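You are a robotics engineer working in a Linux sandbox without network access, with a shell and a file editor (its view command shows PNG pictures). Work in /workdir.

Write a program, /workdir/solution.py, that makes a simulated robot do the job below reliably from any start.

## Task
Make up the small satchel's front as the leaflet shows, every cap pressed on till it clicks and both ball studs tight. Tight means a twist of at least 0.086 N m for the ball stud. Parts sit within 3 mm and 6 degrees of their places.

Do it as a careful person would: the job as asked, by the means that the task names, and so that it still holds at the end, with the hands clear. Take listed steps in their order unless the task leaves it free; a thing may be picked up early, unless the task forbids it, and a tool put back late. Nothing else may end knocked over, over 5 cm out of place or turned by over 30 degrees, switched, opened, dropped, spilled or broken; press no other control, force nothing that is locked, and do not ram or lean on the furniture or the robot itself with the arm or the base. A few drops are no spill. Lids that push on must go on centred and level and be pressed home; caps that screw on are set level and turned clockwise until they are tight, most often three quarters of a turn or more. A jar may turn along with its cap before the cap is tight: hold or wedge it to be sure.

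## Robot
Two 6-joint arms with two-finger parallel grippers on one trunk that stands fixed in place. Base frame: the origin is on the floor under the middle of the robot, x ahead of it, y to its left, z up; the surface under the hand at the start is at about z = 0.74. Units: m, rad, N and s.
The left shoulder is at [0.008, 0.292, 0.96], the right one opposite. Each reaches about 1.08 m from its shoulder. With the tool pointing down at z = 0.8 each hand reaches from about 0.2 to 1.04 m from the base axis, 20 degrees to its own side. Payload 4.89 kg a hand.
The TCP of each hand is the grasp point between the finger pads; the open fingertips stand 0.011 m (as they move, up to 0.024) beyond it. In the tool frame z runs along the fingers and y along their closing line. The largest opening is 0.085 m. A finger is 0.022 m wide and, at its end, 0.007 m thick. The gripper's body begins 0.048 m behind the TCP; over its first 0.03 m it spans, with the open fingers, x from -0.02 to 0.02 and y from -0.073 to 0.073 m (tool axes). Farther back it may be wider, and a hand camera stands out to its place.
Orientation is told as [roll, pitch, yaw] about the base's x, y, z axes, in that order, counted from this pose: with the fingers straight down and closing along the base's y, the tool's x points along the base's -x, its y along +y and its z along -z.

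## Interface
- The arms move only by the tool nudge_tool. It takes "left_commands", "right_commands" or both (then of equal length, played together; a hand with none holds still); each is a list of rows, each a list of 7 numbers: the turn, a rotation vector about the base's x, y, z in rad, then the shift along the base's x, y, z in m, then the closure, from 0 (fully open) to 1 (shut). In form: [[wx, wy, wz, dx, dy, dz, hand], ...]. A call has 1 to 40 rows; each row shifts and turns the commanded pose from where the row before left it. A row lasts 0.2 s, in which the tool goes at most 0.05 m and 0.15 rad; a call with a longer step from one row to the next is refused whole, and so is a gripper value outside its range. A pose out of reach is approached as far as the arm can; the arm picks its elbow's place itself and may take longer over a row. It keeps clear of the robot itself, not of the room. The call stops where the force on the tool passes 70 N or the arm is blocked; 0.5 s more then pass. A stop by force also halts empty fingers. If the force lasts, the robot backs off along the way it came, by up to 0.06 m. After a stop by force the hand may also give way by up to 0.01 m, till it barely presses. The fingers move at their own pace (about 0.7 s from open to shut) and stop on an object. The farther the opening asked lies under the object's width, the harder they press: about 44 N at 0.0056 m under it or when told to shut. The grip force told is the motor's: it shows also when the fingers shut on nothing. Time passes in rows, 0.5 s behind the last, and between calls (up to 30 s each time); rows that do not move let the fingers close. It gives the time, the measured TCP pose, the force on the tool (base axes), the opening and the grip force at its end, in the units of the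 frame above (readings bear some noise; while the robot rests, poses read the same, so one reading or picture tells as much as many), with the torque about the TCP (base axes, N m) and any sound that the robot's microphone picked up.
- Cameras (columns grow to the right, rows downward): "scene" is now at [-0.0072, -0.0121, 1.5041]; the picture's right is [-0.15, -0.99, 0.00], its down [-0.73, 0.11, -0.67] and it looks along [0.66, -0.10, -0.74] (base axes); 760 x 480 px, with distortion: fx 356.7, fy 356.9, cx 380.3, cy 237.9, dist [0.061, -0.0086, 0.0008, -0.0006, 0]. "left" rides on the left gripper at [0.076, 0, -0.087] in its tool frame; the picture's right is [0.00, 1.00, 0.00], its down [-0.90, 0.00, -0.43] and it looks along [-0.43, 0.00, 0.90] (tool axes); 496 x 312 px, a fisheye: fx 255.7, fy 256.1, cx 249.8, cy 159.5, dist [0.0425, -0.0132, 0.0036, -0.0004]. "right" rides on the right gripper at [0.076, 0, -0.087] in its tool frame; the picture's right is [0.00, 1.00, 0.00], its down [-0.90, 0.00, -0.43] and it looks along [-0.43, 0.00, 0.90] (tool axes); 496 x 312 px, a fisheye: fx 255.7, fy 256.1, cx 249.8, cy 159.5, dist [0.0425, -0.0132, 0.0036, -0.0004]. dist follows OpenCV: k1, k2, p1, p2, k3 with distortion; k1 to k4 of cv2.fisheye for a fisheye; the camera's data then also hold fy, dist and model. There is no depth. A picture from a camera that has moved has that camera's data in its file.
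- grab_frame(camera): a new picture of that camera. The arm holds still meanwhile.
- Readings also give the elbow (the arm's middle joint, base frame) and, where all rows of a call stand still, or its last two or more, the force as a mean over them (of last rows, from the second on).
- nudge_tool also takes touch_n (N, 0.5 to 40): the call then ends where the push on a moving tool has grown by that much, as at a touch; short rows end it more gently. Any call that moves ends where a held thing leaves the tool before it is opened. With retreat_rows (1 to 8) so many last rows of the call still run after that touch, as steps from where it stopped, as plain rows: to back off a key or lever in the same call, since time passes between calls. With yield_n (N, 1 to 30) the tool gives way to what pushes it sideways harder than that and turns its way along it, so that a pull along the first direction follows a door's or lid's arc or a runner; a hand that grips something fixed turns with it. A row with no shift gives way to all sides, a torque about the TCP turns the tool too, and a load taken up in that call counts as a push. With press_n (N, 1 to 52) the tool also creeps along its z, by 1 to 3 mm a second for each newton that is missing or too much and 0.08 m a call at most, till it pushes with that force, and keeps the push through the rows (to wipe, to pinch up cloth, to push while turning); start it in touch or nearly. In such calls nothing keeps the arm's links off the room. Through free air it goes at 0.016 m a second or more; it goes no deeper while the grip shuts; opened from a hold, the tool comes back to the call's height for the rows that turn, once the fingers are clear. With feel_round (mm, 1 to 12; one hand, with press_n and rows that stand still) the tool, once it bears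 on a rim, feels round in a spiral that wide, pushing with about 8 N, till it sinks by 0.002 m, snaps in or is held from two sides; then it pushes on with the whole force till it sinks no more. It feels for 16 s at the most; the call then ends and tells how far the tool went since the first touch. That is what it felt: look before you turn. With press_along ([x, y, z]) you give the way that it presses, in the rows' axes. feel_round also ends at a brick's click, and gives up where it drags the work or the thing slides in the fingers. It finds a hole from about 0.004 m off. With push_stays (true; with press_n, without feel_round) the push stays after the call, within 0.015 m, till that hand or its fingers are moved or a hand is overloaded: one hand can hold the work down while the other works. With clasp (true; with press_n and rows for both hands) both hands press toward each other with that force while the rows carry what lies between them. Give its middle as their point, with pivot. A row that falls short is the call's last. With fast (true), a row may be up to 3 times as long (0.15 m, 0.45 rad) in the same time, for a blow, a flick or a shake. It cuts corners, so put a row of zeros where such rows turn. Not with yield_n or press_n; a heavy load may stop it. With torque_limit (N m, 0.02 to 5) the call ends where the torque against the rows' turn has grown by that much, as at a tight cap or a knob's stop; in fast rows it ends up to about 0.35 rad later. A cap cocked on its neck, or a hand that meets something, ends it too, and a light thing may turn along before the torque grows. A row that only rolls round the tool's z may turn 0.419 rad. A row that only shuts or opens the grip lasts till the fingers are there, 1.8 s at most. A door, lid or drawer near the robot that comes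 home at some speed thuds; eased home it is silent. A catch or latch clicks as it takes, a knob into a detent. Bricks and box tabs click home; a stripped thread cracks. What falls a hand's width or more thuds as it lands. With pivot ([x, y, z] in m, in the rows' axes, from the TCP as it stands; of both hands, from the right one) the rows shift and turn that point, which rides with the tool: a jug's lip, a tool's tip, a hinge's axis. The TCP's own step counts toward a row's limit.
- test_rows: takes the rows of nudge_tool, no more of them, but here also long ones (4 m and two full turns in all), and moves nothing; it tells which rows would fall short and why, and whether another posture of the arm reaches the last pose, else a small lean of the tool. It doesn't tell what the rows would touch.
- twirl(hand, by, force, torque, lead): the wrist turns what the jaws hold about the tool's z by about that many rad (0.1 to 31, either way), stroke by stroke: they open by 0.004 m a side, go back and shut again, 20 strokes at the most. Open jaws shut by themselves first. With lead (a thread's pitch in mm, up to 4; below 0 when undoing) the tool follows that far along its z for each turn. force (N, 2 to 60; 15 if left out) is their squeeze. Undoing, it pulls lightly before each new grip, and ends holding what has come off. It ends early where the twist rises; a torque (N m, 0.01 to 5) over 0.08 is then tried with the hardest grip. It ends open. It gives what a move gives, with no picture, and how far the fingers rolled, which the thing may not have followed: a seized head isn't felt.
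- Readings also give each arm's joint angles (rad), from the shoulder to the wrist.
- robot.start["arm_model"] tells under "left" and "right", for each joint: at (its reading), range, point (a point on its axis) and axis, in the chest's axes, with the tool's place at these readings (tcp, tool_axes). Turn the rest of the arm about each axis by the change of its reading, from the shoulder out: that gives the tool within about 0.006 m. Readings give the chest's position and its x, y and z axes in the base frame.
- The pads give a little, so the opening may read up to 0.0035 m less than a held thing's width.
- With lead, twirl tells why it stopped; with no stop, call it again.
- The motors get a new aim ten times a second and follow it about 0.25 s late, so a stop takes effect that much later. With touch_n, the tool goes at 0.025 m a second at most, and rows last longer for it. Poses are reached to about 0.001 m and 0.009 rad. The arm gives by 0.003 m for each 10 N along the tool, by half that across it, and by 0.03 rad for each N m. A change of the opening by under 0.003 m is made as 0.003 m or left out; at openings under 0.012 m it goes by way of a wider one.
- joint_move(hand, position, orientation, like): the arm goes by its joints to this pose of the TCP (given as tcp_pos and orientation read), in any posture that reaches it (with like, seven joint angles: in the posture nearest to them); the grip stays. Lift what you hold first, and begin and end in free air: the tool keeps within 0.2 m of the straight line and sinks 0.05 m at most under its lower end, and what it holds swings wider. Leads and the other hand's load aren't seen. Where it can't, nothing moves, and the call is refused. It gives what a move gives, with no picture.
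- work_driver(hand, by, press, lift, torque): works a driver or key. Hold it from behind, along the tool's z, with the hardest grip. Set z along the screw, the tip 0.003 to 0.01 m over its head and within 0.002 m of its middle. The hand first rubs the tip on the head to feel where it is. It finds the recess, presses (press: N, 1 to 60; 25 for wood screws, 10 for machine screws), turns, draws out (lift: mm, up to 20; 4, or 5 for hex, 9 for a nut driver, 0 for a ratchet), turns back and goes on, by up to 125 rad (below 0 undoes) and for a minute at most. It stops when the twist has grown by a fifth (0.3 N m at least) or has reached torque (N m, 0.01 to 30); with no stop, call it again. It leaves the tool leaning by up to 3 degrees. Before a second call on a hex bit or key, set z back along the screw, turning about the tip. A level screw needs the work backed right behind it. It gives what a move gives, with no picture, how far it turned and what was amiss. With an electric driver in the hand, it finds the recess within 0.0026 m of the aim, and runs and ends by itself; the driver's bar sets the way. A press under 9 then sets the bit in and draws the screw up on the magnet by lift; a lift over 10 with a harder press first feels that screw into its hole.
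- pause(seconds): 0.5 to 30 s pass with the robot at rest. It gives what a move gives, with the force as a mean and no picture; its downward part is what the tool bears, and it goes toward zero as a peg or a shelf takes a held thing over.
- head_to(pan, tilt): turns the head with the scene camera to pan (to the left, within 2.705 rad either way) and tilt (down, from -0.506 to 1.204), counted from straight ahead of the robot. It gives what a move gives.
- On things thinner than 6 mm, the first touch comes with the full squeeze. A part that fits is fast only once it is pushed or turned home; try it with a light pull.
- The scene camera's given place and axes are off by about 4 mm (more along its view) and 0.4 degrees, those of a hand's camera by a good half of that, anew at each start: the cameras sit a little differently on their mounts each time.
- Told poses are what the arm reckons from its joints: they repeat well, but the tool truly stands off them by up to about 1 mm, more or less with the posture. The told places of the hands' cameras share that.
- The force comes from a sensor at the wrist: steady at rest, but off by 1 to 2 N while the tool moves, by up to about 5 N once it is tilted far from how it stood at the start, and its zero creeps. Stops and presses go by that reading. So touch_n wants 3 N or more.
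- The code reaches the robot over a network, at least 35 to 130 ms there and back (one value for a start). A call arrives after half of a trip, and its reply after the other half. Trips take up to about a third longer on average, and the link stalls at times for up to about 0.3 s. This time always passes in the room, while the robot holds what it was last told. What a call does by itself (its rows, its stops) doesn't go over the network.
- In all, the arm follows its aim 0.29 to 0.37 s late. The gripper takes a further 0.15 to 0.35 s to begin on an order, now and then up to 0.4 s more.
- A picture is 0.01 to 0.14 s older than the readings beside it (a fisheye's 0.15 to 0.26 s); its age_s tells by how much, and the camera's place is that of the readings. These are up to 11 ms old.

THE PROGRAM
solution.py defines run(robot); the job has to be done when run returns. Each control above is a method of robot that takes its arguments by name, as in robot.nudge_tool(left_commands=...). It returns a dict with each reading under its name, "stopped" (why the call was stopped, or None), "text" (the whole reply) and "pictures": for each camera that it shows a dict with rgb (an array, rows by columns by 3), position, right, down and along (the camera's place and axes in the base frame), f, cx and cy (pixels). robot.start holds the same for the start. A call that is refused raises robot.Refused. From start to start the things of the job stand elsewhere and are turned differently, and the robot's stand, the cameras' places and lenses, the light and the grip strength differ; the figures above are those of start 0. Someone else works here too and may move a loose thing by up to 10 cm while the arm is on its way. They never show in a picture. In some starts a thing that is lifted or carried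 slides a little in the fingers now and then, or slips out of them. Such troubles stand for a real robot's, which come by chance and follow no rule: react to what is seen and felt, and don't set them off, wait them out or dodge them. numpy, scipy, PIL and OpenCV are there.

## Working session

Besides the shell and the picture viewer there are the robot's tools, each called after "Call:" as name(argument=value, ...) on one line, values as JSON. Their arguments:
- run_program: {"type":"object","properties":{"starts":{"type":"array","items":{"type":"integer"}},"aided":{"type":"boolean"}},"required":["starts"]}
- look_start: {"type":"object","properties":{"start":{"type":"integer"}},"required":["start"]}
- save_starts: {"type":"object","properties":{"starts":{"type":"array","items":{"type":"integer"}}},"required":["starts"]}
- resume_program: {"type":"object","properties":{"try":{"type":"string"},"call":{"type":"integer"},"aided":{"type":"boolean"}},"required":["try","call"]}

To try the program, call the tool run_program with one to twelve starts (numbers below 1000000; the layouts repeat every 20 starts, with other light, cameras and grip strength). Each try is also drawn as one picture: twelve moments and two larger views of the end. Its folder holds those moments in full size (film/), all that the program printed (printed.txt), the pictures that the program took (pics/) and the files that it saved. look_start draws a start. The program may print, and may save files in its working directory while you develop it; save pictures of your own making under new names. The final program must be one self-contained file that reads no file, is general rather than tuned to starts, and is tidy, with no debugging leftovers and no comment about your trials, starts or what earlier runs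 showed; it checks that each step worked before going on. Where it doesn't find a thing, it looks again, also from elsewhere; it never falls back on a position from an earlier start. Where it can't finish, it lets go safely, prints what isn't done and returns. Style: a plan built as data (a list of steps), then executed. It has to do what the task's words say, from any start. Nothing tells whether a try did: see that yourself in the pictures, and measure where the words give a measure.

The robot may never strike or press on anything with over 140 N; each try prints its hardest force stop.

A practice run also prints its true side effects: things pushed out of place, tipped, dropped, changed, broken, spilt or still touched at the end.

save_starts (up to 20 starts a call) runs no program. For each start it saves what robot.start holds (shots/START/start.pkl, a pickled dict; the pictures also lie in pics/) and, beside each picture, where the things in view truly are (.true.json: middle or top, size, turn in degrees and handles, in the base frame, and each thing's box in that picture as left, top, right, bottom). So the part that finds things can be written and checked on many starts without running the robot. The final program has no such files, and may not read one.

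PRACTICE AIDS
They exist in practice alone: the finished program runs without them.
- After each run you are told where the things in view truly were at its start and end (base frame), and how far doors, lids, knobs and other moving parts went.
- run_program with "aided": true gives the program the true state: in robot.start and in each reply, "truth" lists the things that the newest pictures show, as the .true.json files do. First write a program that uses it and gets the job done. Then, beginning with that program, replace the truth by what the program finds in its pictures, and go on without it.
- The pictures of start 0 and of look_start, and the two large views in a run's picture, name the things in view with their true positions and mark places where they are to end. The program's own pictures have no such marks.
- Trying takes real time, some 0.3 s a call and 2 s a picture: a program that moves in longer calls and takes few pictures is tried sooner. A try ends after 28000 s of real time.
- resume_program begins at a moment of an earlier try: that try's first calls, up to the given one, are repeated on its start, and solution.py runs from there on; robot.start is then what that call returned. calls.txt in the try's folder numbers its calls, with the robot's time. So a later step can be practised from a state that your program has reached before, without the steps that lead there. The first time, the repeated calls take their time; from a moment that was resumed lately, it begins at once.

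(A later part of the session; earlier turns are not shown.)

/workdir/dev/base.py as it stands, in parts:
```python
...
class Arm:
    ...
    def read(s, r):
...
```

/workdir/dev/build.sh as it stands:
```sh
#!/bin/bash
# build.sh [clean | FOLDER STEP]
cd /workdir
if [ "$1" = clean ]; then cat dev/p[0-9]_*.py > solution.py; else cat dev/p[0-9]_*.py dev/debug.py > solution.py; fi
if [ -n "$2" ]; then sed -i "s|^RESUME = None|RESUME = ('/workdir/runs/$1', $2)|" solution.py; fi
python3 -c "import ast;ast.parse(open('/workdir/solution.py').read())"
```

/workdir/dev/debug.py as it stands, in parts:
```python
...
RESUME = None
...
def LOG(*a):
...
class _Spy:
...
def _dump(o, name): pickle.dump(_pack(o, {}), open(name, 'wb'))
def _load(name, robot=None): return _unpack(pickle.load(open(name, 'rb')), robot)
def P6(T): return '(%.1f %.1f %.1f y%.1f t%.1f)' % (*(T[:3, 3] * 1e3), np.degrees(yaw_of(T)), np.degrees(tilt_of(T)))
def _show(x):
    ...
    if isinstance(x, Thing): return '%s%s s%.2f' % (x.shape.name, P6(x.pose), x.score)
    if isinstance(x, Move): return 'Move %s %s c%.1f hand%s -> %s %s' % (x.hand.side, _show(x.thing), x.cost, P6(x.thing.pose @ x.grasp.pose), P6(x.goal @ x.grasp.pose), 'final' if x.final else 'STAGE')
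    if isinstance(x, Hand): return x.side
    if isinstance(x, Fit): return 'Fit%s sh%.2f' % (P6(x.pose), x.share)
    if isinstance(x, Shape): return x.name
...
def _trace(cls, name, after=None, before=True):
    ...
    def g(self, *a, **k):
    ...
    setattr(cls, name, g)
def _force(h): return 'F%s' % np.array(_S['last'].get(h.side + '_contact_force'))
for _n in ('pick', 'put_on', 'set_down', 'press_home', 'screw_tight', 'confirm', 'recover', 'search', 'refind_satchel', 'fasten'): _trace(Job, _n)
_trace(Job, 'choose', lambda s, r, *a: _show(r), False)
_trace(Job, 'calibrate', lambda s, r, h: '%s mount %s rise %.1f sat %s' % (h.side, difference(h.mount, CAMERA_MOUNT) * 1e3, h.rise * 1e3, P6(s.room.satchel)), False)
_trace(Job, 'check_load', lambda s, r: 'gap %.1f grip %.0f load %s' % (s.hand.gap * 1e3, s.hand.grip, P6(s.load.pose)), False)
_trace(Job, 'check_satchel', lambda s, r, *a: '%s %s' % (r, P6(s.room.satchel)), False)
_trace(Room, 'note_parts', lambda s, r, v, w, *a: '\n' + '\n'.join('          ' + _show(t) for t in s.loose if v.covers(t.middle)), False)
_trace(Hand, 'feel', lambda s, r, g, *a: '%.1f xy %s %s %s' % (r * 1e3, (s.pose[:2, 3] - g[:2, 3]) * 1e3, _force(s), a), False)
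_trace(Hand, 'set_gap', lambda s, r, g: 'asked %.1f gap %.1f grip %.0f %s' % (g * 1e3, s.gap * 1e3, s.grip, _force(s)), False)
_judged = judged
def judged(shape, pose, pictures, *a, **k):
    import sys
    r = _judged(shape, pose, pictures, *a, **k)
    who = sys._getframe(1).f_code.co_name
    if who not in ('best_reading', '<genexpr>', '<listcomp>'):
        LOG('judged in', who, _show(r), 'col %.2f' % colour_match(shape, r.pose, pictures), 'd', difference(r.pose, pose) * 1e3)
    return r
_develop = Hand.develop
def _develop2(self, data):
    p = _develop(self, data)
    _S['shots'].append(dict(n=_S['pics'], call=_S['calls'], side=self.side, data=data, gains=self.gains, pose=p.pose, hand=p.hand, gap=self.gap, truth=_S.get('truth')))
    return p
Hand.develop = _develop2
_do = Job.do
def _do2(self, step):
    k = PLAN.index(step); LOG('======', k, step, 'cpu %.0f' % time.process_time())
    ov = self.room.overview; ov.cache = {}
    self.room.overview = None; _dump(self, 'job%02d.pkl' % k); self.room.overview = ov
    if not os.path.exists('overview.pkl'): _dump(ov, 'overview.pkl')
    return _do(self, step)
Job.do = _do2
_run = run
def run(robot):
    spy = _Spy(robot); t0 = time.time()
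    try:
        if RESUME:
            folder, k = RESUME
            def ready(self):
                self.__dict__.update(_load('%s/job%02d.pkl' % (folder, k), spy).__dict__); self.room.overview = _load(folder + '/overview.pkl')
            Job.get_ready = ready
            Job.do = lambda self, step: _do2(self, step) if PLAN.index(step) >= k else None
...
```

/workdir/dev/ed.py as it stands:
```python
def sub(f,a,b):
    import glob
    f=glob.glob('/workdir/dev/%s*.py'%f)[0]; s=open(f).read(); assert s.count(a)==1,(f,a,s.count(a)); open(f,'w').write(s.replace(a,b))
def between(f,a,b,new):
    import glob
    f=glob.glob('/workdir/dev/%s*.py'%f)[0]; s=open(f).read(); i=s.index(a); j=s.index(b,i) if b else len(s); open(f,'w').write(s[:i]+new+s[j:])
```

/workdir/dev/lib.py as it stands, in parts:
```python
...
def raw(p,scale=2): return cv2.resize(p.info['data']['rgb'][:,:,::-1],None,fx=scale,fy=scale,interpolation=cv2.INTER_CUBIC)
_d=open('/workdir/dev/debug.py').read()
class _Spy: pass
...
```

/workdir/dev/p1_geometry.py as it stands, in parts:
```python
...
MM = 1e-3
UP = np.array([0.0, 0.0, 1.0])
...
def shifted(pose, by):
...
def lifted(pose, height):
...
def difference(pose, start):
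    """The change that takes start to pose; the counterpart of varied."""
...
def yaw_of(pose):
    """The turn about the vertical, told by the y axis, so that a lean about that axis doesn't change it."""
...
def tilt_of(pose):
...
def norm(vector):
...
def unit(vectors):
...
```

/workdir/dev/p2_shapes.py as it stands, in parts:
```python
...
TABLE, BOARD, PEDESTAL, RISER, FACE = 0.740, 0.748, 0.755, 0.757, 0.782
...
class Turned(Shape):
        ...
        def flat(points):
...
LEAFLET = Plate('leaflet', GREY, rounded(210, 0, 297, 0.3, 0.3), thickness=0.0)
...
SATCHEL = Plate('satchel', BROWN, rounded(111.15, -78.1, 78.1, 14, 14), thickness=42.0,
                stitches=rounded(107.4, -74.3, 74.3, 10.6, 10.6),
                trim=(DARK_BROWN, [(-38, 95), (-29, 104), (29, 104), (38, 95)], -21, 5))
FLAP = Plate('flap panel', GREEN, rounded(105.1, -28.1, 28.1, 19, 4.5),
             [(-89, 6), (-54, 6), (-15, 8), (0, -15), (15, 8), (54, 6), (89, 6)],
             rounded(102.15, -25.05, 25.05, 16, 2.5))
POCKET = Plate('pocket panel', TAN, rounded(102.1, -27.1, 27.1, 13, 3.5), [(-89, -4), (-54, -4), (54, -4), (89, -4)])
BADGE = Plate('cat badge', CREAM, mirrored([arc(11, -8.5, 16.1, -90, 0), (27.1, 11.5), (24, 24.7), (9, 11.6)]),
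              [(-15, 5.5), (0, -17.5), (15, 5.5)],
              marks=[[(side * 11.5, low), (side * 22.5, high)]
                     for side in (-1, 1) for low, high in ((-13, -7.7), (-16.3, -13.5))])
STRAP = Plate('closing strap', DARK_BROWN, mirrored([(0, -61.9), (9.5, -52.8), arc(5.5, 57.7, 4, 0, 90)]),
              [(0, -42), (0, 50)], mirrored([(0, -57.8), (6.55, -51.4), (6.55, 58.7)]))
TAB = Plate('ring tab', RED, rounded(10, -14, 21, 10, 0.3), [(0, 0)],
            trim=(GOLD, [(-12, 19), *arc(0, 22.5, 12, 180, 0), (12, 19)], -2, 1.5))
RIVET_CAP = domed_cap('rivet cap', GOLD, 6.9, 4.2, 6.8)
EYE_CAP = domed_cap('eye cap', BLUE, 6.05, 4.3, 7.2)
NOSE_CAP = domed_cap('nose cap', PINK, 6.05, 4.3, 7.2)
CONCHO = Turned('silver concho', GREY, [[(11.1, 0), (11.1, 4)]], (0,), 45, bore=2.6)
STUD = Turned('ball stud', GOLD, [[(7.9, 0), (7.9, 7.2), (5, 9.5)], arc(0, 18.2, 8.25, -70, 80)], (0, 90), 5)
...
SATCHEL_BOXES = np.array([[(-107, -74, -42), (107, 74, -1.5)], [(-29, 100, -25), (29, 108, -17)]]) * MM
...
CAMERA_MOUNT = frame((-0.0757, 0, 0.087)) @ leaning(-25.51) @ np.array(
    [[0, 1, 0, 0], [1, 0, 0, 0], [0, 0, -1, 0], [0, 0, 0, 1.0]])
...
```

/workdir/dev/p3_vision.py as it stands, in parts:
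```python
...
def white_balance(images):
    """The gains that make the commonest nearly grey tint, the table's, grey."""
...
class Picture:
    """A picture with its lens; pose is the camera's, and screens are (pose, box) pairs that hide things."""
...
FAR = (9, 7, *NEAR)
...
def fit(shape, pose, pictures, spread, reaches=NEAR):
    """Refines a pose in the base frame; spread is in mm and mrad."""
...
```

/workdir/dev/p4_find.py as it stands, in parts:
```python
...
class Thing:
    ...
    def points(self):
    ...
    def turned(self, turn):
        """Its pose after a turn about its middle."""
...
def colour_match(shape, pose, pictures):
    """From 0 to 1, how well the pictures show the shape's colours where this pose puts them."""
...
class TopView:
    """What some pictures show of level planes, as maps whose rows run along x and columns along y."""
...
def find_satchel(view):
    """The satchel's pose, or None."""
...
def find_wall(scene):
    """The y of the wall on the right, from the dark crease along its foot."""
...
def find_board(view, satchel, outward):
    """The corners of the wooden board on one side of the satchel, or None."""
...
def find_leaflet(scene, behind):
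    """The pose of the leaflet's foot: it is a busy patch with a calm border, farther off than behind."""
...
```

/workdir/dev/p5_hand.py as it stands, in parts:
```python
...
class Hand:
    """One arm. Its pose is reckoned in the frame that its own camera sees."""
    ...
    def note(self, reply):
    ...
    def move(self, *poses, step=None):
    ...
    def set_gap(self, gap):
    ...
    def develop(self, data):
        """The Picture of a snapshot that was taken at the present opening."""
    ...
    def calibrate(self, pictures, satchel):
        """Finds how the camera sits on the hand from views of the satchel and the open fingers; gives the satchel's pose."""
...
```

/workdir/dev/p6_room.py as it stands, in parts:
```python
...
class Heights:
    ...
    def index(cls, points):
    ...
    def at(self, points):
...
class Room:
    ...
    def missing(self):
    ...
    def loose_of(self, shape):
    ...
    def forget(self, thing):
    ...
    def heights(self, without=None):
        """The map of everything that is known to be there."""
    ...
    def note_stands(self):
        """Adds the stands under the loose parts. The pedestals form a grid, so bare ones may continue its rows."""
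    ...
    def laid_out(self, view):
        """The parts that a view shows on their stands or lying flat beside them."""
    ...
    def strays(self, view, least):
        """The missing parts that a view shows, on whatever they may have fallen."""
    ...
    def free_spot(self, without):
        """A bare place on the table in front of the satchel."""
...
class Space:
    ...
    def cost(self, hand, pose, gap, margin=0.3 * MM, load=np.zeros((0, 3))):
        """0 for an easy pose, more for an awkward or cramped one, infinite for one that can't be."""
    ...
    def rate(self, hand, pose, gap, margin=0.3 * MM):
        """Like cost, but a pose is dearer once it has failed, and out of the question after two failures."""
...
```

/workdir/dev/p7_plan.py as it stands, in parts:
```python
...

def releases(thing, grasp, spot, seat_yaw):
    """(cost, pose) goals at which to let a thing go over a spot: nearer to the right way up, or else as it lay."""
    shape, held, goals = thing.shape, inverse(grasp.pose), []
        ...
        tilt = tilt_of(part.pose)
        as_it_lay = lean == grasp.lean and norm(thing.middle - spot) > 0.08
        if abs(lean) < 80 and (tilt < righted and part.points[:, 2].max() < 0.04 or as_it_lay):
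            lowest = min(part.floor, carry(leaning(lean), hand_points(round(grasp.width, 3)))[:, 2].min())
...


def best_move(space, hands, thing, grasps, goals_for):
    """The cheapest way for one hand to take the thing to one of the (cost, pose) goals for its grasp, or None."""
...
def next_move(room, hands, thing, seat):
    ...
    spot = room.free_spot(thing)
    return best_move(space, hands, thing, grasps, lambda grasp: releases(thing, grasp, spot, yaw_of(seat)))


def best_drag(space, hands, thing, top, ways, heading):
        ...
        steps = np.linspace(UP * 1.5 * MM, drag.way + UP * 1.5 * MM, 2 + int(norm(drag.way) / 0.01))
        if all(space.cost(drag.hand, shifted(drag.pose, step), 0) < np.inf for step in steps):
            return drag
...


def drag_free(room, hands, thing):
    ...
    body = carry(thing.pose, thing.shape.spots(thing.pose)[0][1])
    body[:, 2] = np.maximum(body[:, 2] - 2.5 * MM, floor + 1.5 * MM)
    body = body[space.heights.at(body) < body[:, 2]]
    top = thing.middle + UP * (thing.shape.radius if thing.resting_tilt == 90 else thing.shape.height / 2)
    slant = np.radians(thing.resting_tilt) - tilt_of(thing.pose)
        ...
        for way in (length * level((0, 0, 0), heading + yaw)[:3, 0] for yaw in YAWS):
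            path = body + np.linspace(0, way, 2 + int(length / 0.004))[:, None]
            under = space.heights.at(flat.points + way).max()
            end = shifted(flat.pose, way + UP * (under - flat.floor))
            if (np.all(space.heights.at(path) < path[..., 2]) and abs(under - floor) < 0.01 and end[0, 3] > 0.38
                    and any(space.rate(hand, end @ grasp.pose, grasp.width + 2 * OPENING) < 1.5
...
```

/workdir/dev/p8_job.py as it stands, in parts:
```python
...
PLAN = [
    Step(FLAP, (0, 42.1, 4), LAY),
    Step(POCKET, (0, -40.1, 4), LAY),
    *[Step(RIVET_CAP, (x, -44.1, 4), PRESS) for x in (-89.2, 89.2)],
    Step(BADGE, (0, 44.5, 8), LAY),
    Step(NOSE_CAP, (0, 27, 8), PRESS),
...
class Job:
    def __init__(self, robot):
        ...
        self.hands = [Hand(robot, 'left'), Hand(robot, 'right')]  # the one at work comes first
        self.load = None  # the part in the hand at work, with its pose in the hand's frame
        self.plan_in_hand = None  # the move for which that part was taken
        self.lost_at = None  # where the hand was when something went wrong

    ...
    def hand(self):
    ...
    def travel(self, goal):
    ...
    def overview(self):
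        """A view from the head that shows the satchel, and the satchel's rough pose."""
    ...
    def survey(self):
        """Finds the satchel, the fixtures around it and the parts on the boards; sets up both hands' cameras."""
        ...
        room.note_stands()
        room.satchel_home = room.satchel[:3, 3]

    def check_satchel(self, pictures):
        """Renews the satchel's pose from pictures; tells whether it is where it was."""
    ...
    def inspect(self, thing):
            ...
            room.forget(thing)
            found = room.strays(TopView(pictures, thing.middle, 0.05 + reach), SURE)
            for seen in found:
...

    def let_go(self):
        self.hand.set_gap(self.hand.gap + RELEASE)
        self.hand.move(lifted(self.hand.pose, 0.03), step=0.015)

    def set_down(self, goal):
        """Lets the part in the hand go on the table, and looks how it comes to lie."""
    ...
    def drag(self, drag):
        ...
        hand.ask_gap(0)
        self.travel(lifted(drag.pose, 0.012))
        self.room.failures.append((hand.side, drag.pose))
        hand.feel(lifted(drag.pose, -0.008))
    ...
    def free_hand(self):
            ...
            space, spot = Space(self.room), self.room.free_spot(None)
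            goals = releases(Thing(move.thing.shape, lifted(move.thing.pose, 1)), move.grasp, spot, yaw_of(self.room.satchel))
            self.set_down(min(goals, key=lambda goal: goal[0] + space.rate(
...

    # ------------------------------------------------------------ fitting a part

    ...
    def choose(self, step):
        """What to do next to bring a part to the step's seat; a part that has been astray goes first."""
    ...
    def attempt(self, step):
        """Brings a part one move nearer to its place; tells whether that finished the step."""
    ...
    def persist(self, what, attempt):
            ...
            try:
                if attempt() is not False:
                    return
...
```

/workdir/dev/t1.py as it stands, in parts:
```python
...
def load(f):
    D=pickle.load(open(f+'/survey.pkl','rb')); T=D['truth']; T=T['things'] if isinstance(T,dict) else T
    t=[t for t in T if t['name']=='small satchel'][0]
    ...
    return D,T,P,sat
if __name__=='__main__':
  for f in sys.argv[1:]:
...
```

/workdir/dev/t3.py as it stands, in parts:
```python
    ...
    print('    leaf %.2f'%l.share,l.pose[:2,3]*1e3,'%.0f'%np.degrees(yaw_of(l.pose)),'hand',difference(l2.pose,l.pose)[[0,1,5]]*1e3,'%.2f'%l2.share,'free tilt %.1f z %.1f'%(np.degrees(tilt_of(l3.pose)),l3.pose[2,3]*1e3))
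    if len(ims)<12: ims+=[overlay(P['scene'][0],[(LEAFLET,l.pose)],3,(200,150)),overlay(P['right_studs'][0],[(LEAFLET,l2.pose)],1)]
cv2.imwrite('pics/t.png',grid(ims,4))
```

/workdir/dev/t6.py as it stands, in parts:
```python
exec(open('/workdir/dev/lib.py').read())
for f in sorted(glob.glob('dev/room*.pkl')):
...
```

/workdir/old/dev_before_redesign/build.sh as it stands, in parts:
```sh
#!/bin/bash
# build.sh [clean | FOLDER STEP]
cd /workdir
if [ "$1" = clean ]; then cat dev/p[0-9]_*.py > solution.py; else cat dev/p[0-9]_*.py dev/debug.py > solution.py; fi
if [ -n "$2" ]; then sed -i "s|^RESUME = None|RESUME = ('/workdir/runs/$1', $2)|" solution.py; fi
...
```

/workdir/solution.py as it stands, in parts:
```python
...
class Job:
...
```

```bash
cd /workdir; python3 - <<'EOF'
exec(open('/workdir/dev/ed.py').read())
sub('p8','TopView(pictures, thing.middle, 0.05 + reach)','TopView(pictures, thing.middle, 0.065 + reach)')
sub('p8','''    def let_go(self):
        self.hand.set_gap(self.hand.gap + RELEASE)
        self.hand.move(lifted(self.hand.pose, 0.03), step=0.015)
''','''    def let_go(self, rise=0.03):
        self.load = None
        self.hand.set_gap(self.hand.gap + RELEASE)
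        self.hand.move(lifted(self.hand.pose, rise), step=0.015)
''')
between('p8','''            goals = releases(Thing(move''','''    # ------------------------------------------------------------ fitting a part''','''            goals = releases(move.thing, move.grasp, spot, yaw_of(self.room.satchel), True)
            self.set_down(min(goals, key=lambda goal: goal[0] + space.rate(
                hand, lifted(goal[1], 2 * MM) @ move.grasp.pose, move.grasp.width))[1])
        elif self.lost_at is not None and hand.closure > 0:
            self.let_go(max(0.01, 0.84 - hand.pose[2, 3]))

''')
sub('p7','def releases(thing, grasp, spot, seat_yaw):','def releases(thing, grasp, spot, seat_yaw, may_stay):')
sub('p7','nearer to the right way up, or else as it lay."""','nearer to the right way up, or as it lay if it may stay so."""')
sub('p7','''        as_it_lay = lean == grasp.lean and norm(thing.middle - spot) > 0.08
        if abs(lean) < 80 and (tilt < righted and part.points[:, 2].max() < 0.04 or as_it_lay):''','''        if abs(lean) < 80 and tilt < righted and part.points[:, 2].max() < 0.04 or may_stay and lean == grasp.lean:''')
sub('p7','''    return best_move(space, hands, thing, grasps, lambda grasp: releases(thing, grasp, spot, yaw_of(seat)))''','''    elsewhere = norm(thing.middle - spot) > 0.06
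    return best_move(space, hands, thing, grasps, lambda grasp: releases(thing, grasp, spot, yaw_of(seat), elsewhere))''')
sub('p7','''        if all(space.cost(drag.hand, shifted(drag.pose, step), 0) < np.inf for step in steps):''','''        if thing.shape is SATCHEL or all(space.cost(drag.hand, shifted(drag.pose, step), 0) < np.inf for step in steps):''')
sub('p7','''    body[:, 2] = np.maximum(body[:, 2] - 2.5 * MM, floor + 1.5 * MM)
    body = body[space.heights.at(body) < body[:, 2]]
''','''    body[:, 2] = np.maximum(body[:, 2] - 2.5 * MM, floor + 1.5 * MM)
    clear = body[space.heights.at(body) < body[:, 2]]
''')
sub('p7','''            path = body + np.linspace(0, way, 2 + int(length / 0.004))[:, None]
            under = space.heights.at(flat.points + way).max()''','''            path = clear + np.linspace(0, way, 2 + int(length / 0.004))[:, None]
            under = space.heights.at(body + way).max()''')
sub('p7','abs(under - floor) < 0.01 and end','-0.012 < under - floor < 0.003 and end')
sub('p8','''        self.travel(lifted(drag.pose, 0.012))
        self.room''','''        self.travel(lifted(drag.pose, 0.02))
        self.room''')
sub('p8','''        room.satchel_home = room.satchel[:3, 3]
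''','''        room.satchel_home = room.satchel[:3, 3]
        return True
''')
sub('p8','if attempt() is not False:','if attempt():')
sub('p8','''                self.load = None
                return
            misses''','''                self.load = None  # it is on its posts now, and mustn't be lifted after a mishap
                return
            misses''')

d=open('/workdir/dev/debug.py').read()
i=d.index('def _force(h)'); 
d=d[:i]+'''def _force(h): return 'F%s' % np.array(_S['last'].get(h.side + '_contact_force'))
for _n in ('pick', 'put_on', 'set_down', 'press_home', 'screw_tight', 'confirm', 'search', 'refind_satchel', 'inspect', 'drag'): _trace(Job, _n)
_trace(Job, 'choose', lambda s, r, *a: _show(r) + ' cpu %.0f' % time.process_time(), False)
_trace(Job, 'calibrate', lambda s, r, h: '%s mount %s rise %.1f sat %s' % (h.side, difference(h.mount, CAMERA_MOUNT) * 1e3, h.rise * 1e3, P6(s.room.satchel)), False)
_trace(Job, 'check_load', lambda s, r: 'gap %.1f grip %.0f load %s' % (s.hand.gap * 1e3, s.hand.grip, P6(s.load.pose)), False)
_trace(Job, 'check_satchel', lambda s, r, *a: '%s %s' % (r, P6(s.room.satchel)), False)
_trace(Room, 'laid_out', lambda s, r, *a: ''.join('\\n          ' + _show(t) for t in r), False)
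def _truths(v):
    T = _S.get('truth') or []; T = T['things'] if isinstance(T, dict) else T
    return ''.join('\\n            true %s %s' % (t['name'], np.array(t['centre']) * 1e3) for t in T if t['name'] == _S.get('shape'))
_trace(Room, 'strays', lambda s, r, v, *a: 'cpu %.0f' % time.process_time() + ''.join('\\n          ' + _show(t) for t in r[:4]) + _truths(v), False)
_trace(Hand, 'feel', lambda s, r, g, *a: '%.1f xy %s %s %s' % (r * 1e3, (s.pose[:2, 3] - g[:2, 3]) * 1e3, _force(s), a), False)
_trace(Hand, 'set_gap', lambda s, r, g: 'asked %.1f gap %.1f grip %.0f %s' % (g * 1e3, s.gap * 1e3, s.grip, _force(s)), False)
_judged = judged
def judged(shape, pose, pictures, *a, **k):
    import sys
    r = _judged(shape, pose, pictures, *a, **k)
    who = sys._getframe(1).f_code.co_name
    if who in ('pick', 'check_load', 'confirm'):
        LOG('judged in', who, _show(r), 'col %.2f' % colour_match(shape, r.pose, pictures), 'd', difference(r.pose, pose) * 1e3)
    return r
_develop = Hand.develop
def _develop2(self, data):
    p = _develop(self, data)
    _S['shots'].append(dict(n=_S['pics'], call=_S['calls'], side=self.side, data=data, gains=self.gains, pose=p.pose, hand=p.hand, gap=self.gap, truth=_S.get('truth')))
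    return p
Hand.develop = _develop2
def _save(job, name):
    ov = job.room.overview; ov.cache = {}
    job.room.overview = None; _dump(job, name); job.room.overview = ov
    if not os.path.exists('overview.pkl'): _dump(ov, 'overview.pkl')
_do = Job.do
def _do2(self, step):
    k = PLAN.index(step); _S['shape'] = step.shape.name; LOG('======', k, step, 'cpu %.0f real %.0f' % (time.process_time(), time.time() - _S['t0']))
    _save(self, 'job%02d.pkl' % k)
    return _do(self, step)
Job.do = _do2
_choose = Job.choose
def _choose2(self, step):
    if any(t.inspected for t in self.room.loose_of(step.shape)): _save(self, 'choose%04d.pkl' % _S['calls'])
    return _choose(self, step)
Job.choose = _choose2
_run = run
def run(robot):
    spy = _Spy(robot); _S['t0'] = t0 = time.time()
    try:
        if RESUME:
            folder, k = RESUME
            def ready(self):
                self.__dict__.update(_load('%s/job%02d.pkl' % (folder, k), spy).__dict__); self.room.overview = _load(folder + '/overview.pkl')
                self.room.failures = list(self.room.failures); return True
            Job.survey = ready
            Job.do = lambda self, step: _do2(self, step) if PLAN.index(step) >= k else None
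        _run(spy)
    except Exception:
        LOG(traceback.format_exc()); print(traceback.format_exc()[-600:])
    finally:
        LOG('END cpu %.0f real %.0f' % (time.process_time(), time.time() - t0))
        pickle.dump(_S['shots'], open('shots.pkl', 'wb'))
'''
d=d.replace("    if isinstance(x, Hand): return x.side\n","    if isinstance(x, Drag): return 'Drag %s %s c%.1f hand%s way %s' % (x.hand.side, _show(x.thing), x.cost, P6(x.pose), x.way * 1e3)\n    if isinstance(x, Hand): return x.side\n")
d=d.replace("P6(x.goal @ x.grasp.pose), 'final' if x.final else 'STAGE')","P6(x.goal @ x.grasp.pose), 'final' if x.final else 'STAGE lean %.0f part%s' % (x.grasp.lean, P6(x.goal)))")
open('/workdir/dev/debug.py','w').write(d)
EOF
cat > dev/t4.py <<'EOF'
exec(open('/workdir/dev/lib.py').read())
class R: pass
def offline(f):
    D=pickle.load(open(f+'/survey.pkl','rb')); T=D['truth']; T=T['things'] if isinstance(T,dict) else T
    r=R(); r.start=pickle.load(open('shots/%d/start.pkl'%(int(f[-2:])%20),'rb')); job=Job(r); room=job.room
    r.grab_frame=lambda camera: dict(pictures=dict(scene=D['scene'])); room.wall=find_wall(Picture(r.start['pictures']['scene']))
    room.overview,room.satchel=job.overview(); room.leaflet=find_leaflet(room.overview.pictures[0],room.satchel[:3,3])
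    print(f,'wall %.3f'%room.wall,end='')
    for h in job.hands:
        h.gap=0.085; vs=D['views'][h.side+'_satchel']; h.gains=white_balance([v['data']['rgb'] for v in vs]); P=[h.develop(v['data']) for v in vs]
        room.satchel=h.calibrate(P,find_satchel(TopView(P,room.satchel[:3,3],0.22)))
        P=[h.develop(v['data']) for v in D['views'][h.side+'_board']]
        for p in P: p.screens+=[(room.satchel,b) for b in SATCHEL_BOXES]
        view=TopView(P,P[0].hand[:3,3]+(0.01,0,0),0.23); t0=time.time(); room.boards.append(find_board(view,room.satchel,h.outward))
        room.leaflet=fit(LEAFLET,room.leaflet,P,[8,8,0,0,0,15],FAR).pose; room.note(room.laid_out(view)); print('  %s %.1fs'%(h.side,time.time()-t0),len(room.loose),end='')
    room.note_stands(); room.satchel_home=room.satchel[:3,3]; print(' missing',{k.name:v for k,v in room.missing.items()},'spot',room.free_spot(None)[:2]*1e3)
    def rep(shapes):
      for s in shapes:
        print('    %s:'%s.name[:6],' '.join('%.2f/%.0f%s@%.0f'%(t.score,min([norm(t.middle-x['centre']) for x in T if x['name']==s.name]+[.099])*1e3,'L' if tilt_of(t.pose)>1 else '',t.floor*1e3-700) for t in room.loose_of(s)),end='')
    rep([FLAP,POCKET,BADGE,TAB,STRAP,STUD]); print(); rep([RIVET_CAP,EYE_CAP,NOSE_CAP,CONCHO])
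    P=[h.develop(v['data']) for v in D['views']['right_studs']]; t0=time.time()
    for t in room.loose_of(STUD):
        room.forget(t); room.note(room.strays(TopView(P,t.middle,0.065+STUD.reach),SURE))
    rep([STUD]); print(' %.1fs'%(time.time()-t0))
    return job
if __name__=='__main__':
  for f in sys.argv[1:]:
    job=offline(f); room=job.room
    room.overview.cache={}; _dump(room,'dev/room%s.pkl'%f[-2:])
EOF
cat > dev/t7.py <<'EOF'
# offline planner test
exec(open('/workdir/dev/lib.py').read())
class R: pass
def make(n):
    r=R(); r.start=pickle.load(open('shots/%d/start.pkl'%(n%20),'rb')); job=Job(r); job.room=_load('dev/room%d.pkl'%n)
    return job
def brief(m):
    if isinstance(m,Drag): return 'DRAG %s %s way %s'%(m.thing.shape.name,m.hand.side[0],np.round(m.way[:2]*1e3))
    P=m.thing.pose@m.grasp.pose; G=m.goal@m.grasp.pose
    return '%s%s %s c%.1f l%.0f y%.0f>%.0f%s'%(m.thing.shape.name.split()[0][:4],{0:'',90:'S',180:'D'}[m.thing.resting_tilt],m.hand.side[0],m.cost,m.grasp.lean,np.degrees(yaw_of(P)),np.degrees(yaw_of(G)),'' if m.final else ' STAGE(t%.0f part %.0f drop %.0f)'%(np.degrees(tilt_of(G)),np.degrees(tilt_of(m.goal)),(Thing(m.thing.shape,m.goal).floor-TABLE)*1e3))
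def play(job,step):
    room=job.room; out=[]
    for k in range(6):
        try: m=job.choose(step)
        except GiveUp as e: out.append('FAIL %s'%step.shape.name); break
        out.append(brief(m))
        if m.hand is not job.hand: job.hands.reverse()
        if isinstance(m,Drag):
            if m.thing.shape is SATCHEL: room.satchel=shifted(room.satchel,m.way)
            else: m.thing.pose=shifted(m.thing.pose,m.way)
            continue
        room.forget(m.thing)
        if m.final: break
        t=Thing(step.shape,m.goal); tilt=0 if tilt_of(t.pose)<1.3 and (isinstance(t.shape,Plate) or tilt_of(t.pose)<1.0) else t.resting_tilt
        t.pose=t.turned((np.radians(tilt)-tilt_of(t.pose))*unit(np.cross(UP,t.pose[:3,2]))); t.pose=lifted(t.pose,TABLE-t.floor); t.inspected=True
        room.loose.append(t)
    return out
if __name__=='__main__':
  for n in map(int,sys.argv[1:]):
    job=make(n); room=job.room; out=[]; t00=time.time()
    for step in PLAN:
        out+=[o for o in play(job,step) if 'STAGE' in o or 'FAIL' in o or 'DRAG' in o or float(o.split(' c')[1].split()[0])>4]
        room.fitted.append((step.shape,step.seat))
    print(n,'%.0fs'%(time.time()-t00),' | '.join(out),flush=True)
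EOF
export OMP_NUM_THREADS=1 OPENBLAS_NUM_THREADS=1; dev/build.sh; (python3 dev/t4.py runs/015_start2[0-7] > /tmp/a.txt 2>&1 &  python3 dev/t4.py runs/015_start2[89] runs/016_* > /tmp/b.txt 2>&1; wait); cat /tmp/a.txt /tmp/b.txt
```

```text
runs/015_start20 wall -0.662  left 17.5s 7  right 30.7s 20 missing {} spot [500.5 -49.5]
    flap p: 0.62/1@57    pocket: 0.69/1@57    cat ba: 0.63/1@57    ring t: 0.68/7@57 0.63/8@57    closin: 0.50/1@57 0.47/1@57    ball s: 0.72/2@55 0.43/3L@48
    rivet : 0.47/2@55 0.40/46@55 0.40/1@55 0.40/2@55 0.37/44@55 0.36/2@55    eye ca: 0.89/99@55 0.88/99@55    nose c: 0.64/99@55    silver: 0.61/2@55 0.58/2@55    ball s: 0.61/2@55 0.53/2L@48 7.4s
runs/015_start21 wall -0.562  left 21.3s 5  right 34.7s 20 missing {} spot [440.5 -49.5]
    flap p: 0.72/1@57    pocket: 0.77/1@57    cat ba: 0.68/2@57    ring t: 0.74/8@57 0.73/8@57    closin: 0.56/2@57 0.54/1@57    ball s: 0.49/6L@52 0.41/1L@48
    rivet : 0.72/1@55 0.65/2@55 0.61/2@55 0.61/3@52 0.55/45@55 0.54/44@55    eye ca: 0.92/99@55 0.91/99@55    nose c: 0.62/99@55    silver: 0.62/1@55 0.60/2@55    ball s: 0.57/2L@48 0.54/3L@48 12.5s
runs/015_start22 wall -0.628  left 20.9s 5  right 27.9s 20 missing {} spot [446.5 -52.5]
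    flap p: 0.54/0@57    pocket: 0.65/1@57    cat ba: 0.59/2@57    ring t: 0.66/7@57 0.64/7@57    closin: 0.61/2@57 0.61/2@57    ball s: 0.72/2@55 0.41/3L@40
    rivet : 0.79/2@55 0.76/2@55 0.69/2@55 0.67/3@55 0.66/44@55 0.63/45@55    eye ca: 0.89/99@55 0.88/99@55    nose c: 0.70/99@55    silver: 0.62/2@55 0.59/2@55    ball s: 0.73/2@55 0.57/2L@40 7.0s
runs/015_start23 wall -0.570  left 21.9s 5  right 28.7s 20 missing {} spot [464.5 -49.5]
    flap p: 0.71/1@57    pocket: 0.77/0@57    cat ba: 0.68/1@57    ring t: 0.75/7@57 0.74/8@57    closin: 0.59/1@57 0.53/1@57    ball s: 0.81/2@55 0.78/1@55
    rivet : 0.64/1@55 0.55/1@55 0.55/0@55 0.54/45@55 0.48/46@55 0.45/1@55    eye ca: 0.92/99@55 0.89/99@55    nose c: 0.69/99@55    silver: 0.64/1@55 0.62/0@55    ball s: 0.67/1@55 0.63/1@55 3.8s
runs/015_start24 wall -0.668  left 22.8s 5  right 29.5s 20 missing {} spot [416.5 -49.5]
    flap p: 0.70/1@57    pocket: 0.75/1@57    cat ba: 0.72/0@57    ring t: 0.75/8@57 0.74/8@57    closin: 0.61/2@57 0.57/2@57    ball s: 0.74/1@55 0.72/2@55
    rivet : 0.69/1@55 0.66/1@55 0.61/44@55 0.56/2@55 0.54/45@55 0.49/1@55    eye ca: 0.84/99@55 0.83/99@55    nose c: 0.65/99@55    silver: 0.57/2@55 0.57/2@55    ball s: 0.68/2@55 0.66/1@55 3.4s
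runs/015_start25 wall -0.580  left 18.2s 5  right 25.6s 20 missing {} spot [422.5 -49.5]
    flap p: 0.66/0@57    pocket: 0.69/0@57    cat ba: 0.67/1@57    ring t: 0.74/8@57 0.73/9@57    closin: 0.52/2@57 0.48/2@57    ball s: 0.65/3@55 0.55/4L@45
    rivet : 0.67/1@55 0.60/1@55 0.58/2@55 0.56/44@55 0.54/45@55 0.46/2@55    eye ca: 0.89/99@55 0.86/99@55    nose c: 0.58/99@55    silver: 0.59/2@55 0.59/2@55    ball s: 0.60/3L@48 0.58/2@55 4.7s
runs/015_start26 wall -0.676  left 19.4s 5  right 22.3s 20 missing {} spot [419.5 -49.5]
    flap p: 0.70/1@57    pocket: 0.77/1@57    cat ba: 0.69/1@57    ring t: 0.75/7@57 0.74/7@57    closin: 0.64/1@57 0.60/1@57    ball s: 0.79/1@55 0.60/2L@48
    rivet : 0.58/1@55 0.54/1@55 0.51/2@55 0.50/44@55 0.48/1@55 0.47/46@55    eye ca: 0.91/99@55 0.90/99@55    nose c: 0.69/99@55    silver: 0.63/2@55 0.61/1@55    ball s: 0.75/1@55 0.58/2L@48 5.4s
runs/015_start27 wall -0.568  left 18.0s 5  right 20.6s 20 missing {} spot [503.5 -49.5]
    flap p: 0.65/1@57    pocket: 0.66/1@57    cat ba: 0.63/1@57    ring t: 0.73/8@57 0.70/8@57    closin: 0.53/2@57 0.52/2@57    ball s: 0.64/4@55 0.62/4L@48
    rivet : 0.66/45@55 0.62/46@55 0.60/3@55 0.56/2@55 0.43/2@55 0.43/3@55    eye ca: 0.90/99@55 0.89/99@55    nose c: 0.62/99@55    silver: 0.59/3@55 0.59/4@55    ball s: 0.65/2L@48 0.60/3@55 6.4s
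runs/015_start28 wall -0.566  left 22.0s 5  right 31.0s 20 missing {} spot [377.5 -49.5]
    flap p: 0.61/1@57    pocket: 0.70/0@57    cat ba: 0.61/1@57    ring t: 0.65/7@57 0.65/7@57    closin: 0.61/1@57 0.57/1@57    ball s: 0.69/1@55 0.66/1@55
    rivet : 0.65/1@55 0.64/44@55 0.59/1@55 0.58/2@52 0.58/1@55 0.58/45@55    eye ca: 0.91/99@55 0.90/99@55    nose c: 0.70/99@55    silver: 0.64/1@55 0.63/1@55    ball s: 0.70/1@55 0.63/1@55 4.0s
runs/015_start29 wall -0.564  left 21.9s 6  right 31.5s 19 missing {'cat badge': 1} spot [458.5 -49.5]
    flap p: 0.63/1@57    pocket: 0.58/1@57    cat ba:     ring t: 0.66/8@57 0.65/8@54    closin: 0.57/1@57 0.56/1@57    ball s: 0.63/1@55 0.48/1L@48
    rivet : 0.70/47@55 0.65/2@55 0.62/44@55 0.47/1@55 0.36/1@55 0.29/1@55    eye ca: 0.92/99@55 0.90/99@55    nose c: 0.66/99@55    silver: 0.62/1@55 0.62/1@55    ball s: 0.68/2@55 0.58/1L@48 30.1s
runs/016_start31 wall -0.572  left 23.6s 5  right 31.4s 20 missing {} spot [527.5 -49.5]
    flap p: 0.59/1@57    pocket: 0.71/1@57    cat ba: 0.62/1@57    ring t: 0.65/7@57 0.62/6@57    closin: 0.49/2@57 0.46/1@57    ball s: 0.45/7L@48 0.32/2L@48
    rivet : 0.57/3@52 0.55/2@55 0.47/1@55 0.45/2@55 0.44/45@55 0.39/47@55    eye ca: 0.88/99@55 0.86/99@55    nose c: 0.59/99@55    silver: 0.59/3@55 0.59/3@55    ball s: 0.52/2L@48 0.47/2L@48 15.0s
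runs/016_start33 wall -0.576  left 20.5s 5  right 30.8s 20 missing {} spot [545.5 -49.5]
    flap p: 0.60/0@57    pocket: 0.69/0@57    cat ba: 0.62/1@57    ring t: 0.68/7@57 0.66/7@57    closin: 0.42/1@57 0.40/0@57    ball s: 0.44/2L@48 0.37/3L@48
    rivet : 0.44/1@55 0.43/1@55 0.42/2@55 0.41/2@55 0.38/46@55 0.34/45@55    eye ca: 0.86/99@55 0.85/99@55    nose c: 0.52/99@55    silver: 0.58/2@55 0.57/2@55    ball s: 0.53/1L@48 0.46/2L@48 15.5s
runs/016_start36 wall -0.672  left 17.2s 5  right 28.1s 20 missing {} spot [521.5 -49.5]
    flap p: 0.47/1@57    pocket: 0.60/0@57    cat ba: 0.56/1@57    ring t: 0.60/8@54 0.56/8@57    closin: 0.57/1@57 0.51/1@57    ball s: 0.69/1@55 0.55/1L@48
    rivet : 0.73/0@55 0.65/1@55 0.63/1@55 0.60/1@55 0.59/45@55 0.57/45@55    eye ca: 0.93/99@55 0.91/99@55    nose c: 0.65/99@55    silver: 0.65/0@55 0.62/0@55    ball s: 0.68/1@55 0.53/1L@48 7.4s
runs/016_start37 wall -0.570  left 15.5s 5  right 22.6s 20 missing {} spot [590.5 -49.5]
    flap p: 0.71/1@57    pocket: 0.79/1@57    cat ba: 0.72/0@57    ring t: 0.75/9@57 0.74/8@57    closin: 0.58/1@57 0.54/1@57    ball s: 0.51/1L@48 0.40/1L@48
    rivet : 0.66/46@55 0.62/2@55 0.60/2@55 0.60/1@55 0.60/47@55 0.58/3@55    eye ca: 0.91/99@55 0.90/99@55    nose c: 0.71/99@55    silver: 0.62/1@55 0.61/1@55    ball s: 0.65/1L@48 0.59/1L@48 5.7s
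runs/016_start39 wall -0.564  left 19.1s 5  right 21.3s 20 missing {} spot [539.5 -49.5]
    flap p: 0.72/1@57    pocket: 0.76/1@57    cat ba: 0.71/1@57    ring t: 0.73/7@57 0.71/8@57    closin: 0.58/2@57 0.55/2@57    ball s: 0.63/2@55 0.53/2L@48
    rivet : 0.64/44@55 0.62/2@55 0.58/44@55 0.58/2@55 0.58/2@55 0.48/2@55    eye ca: 0.87/99@55 0.87/99@55    nose c: 0.72/99@55    silver: 0.57/2@55 0.56/2@55    ball s: 0.73/2@55 0.65/2L@48 5.5s
```

```bash
cd /workdir; ls; ls dev; wc -l dev/p*.py
```

```text
dev
old
pics
runs
shots
solution.py
start0
ba0.py
base.py
build.sh
cal1.py
cal2.py
cal3.py
cal4.py
debug.py
e1.py
e2.py
e3.py
e4.py
ed.py
lib.py
mountL.pkl
mountR.pkl
mounts.pkl
p1_geometry.py
p2_shapes.py
p3_vision.py
p4_find.py
p5_hand.py
p6_room.py
p7_plan.py
p8_job.py
room20.pkl
room21.pkl
room22.pkl
room23.pkl
room24.pkl
room25.pkl
room26.pkl
room27.pkl
room28.pkl
room29.pkl
room31.pkl
room33.pkl
room36.pkl
room37.pkl
room39.pkl
t1.py
t2.py
t3.py
t4.py
t5.py
t6.py
t7.py
v10.py
v11.py
v12.py
v13.py
v14.py
v15.py
v16.py
v17.py
v7.py
v8.py
v9.py
x1.py
x2.py
x2b.py
x3.py
x4.py
x5.py
x6.py
x_common.py
   95 dev/p1_geometry.py
  245 dev/p2_shapes.py
  164 dev/p3_vision.py
  250 dev/p4_find.py
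  135 dev/p5_hand.py
  188 dev/p6_room.py
  228 dev/p7_plan.py
  463 dev/p8_job.py
 1768 total
```

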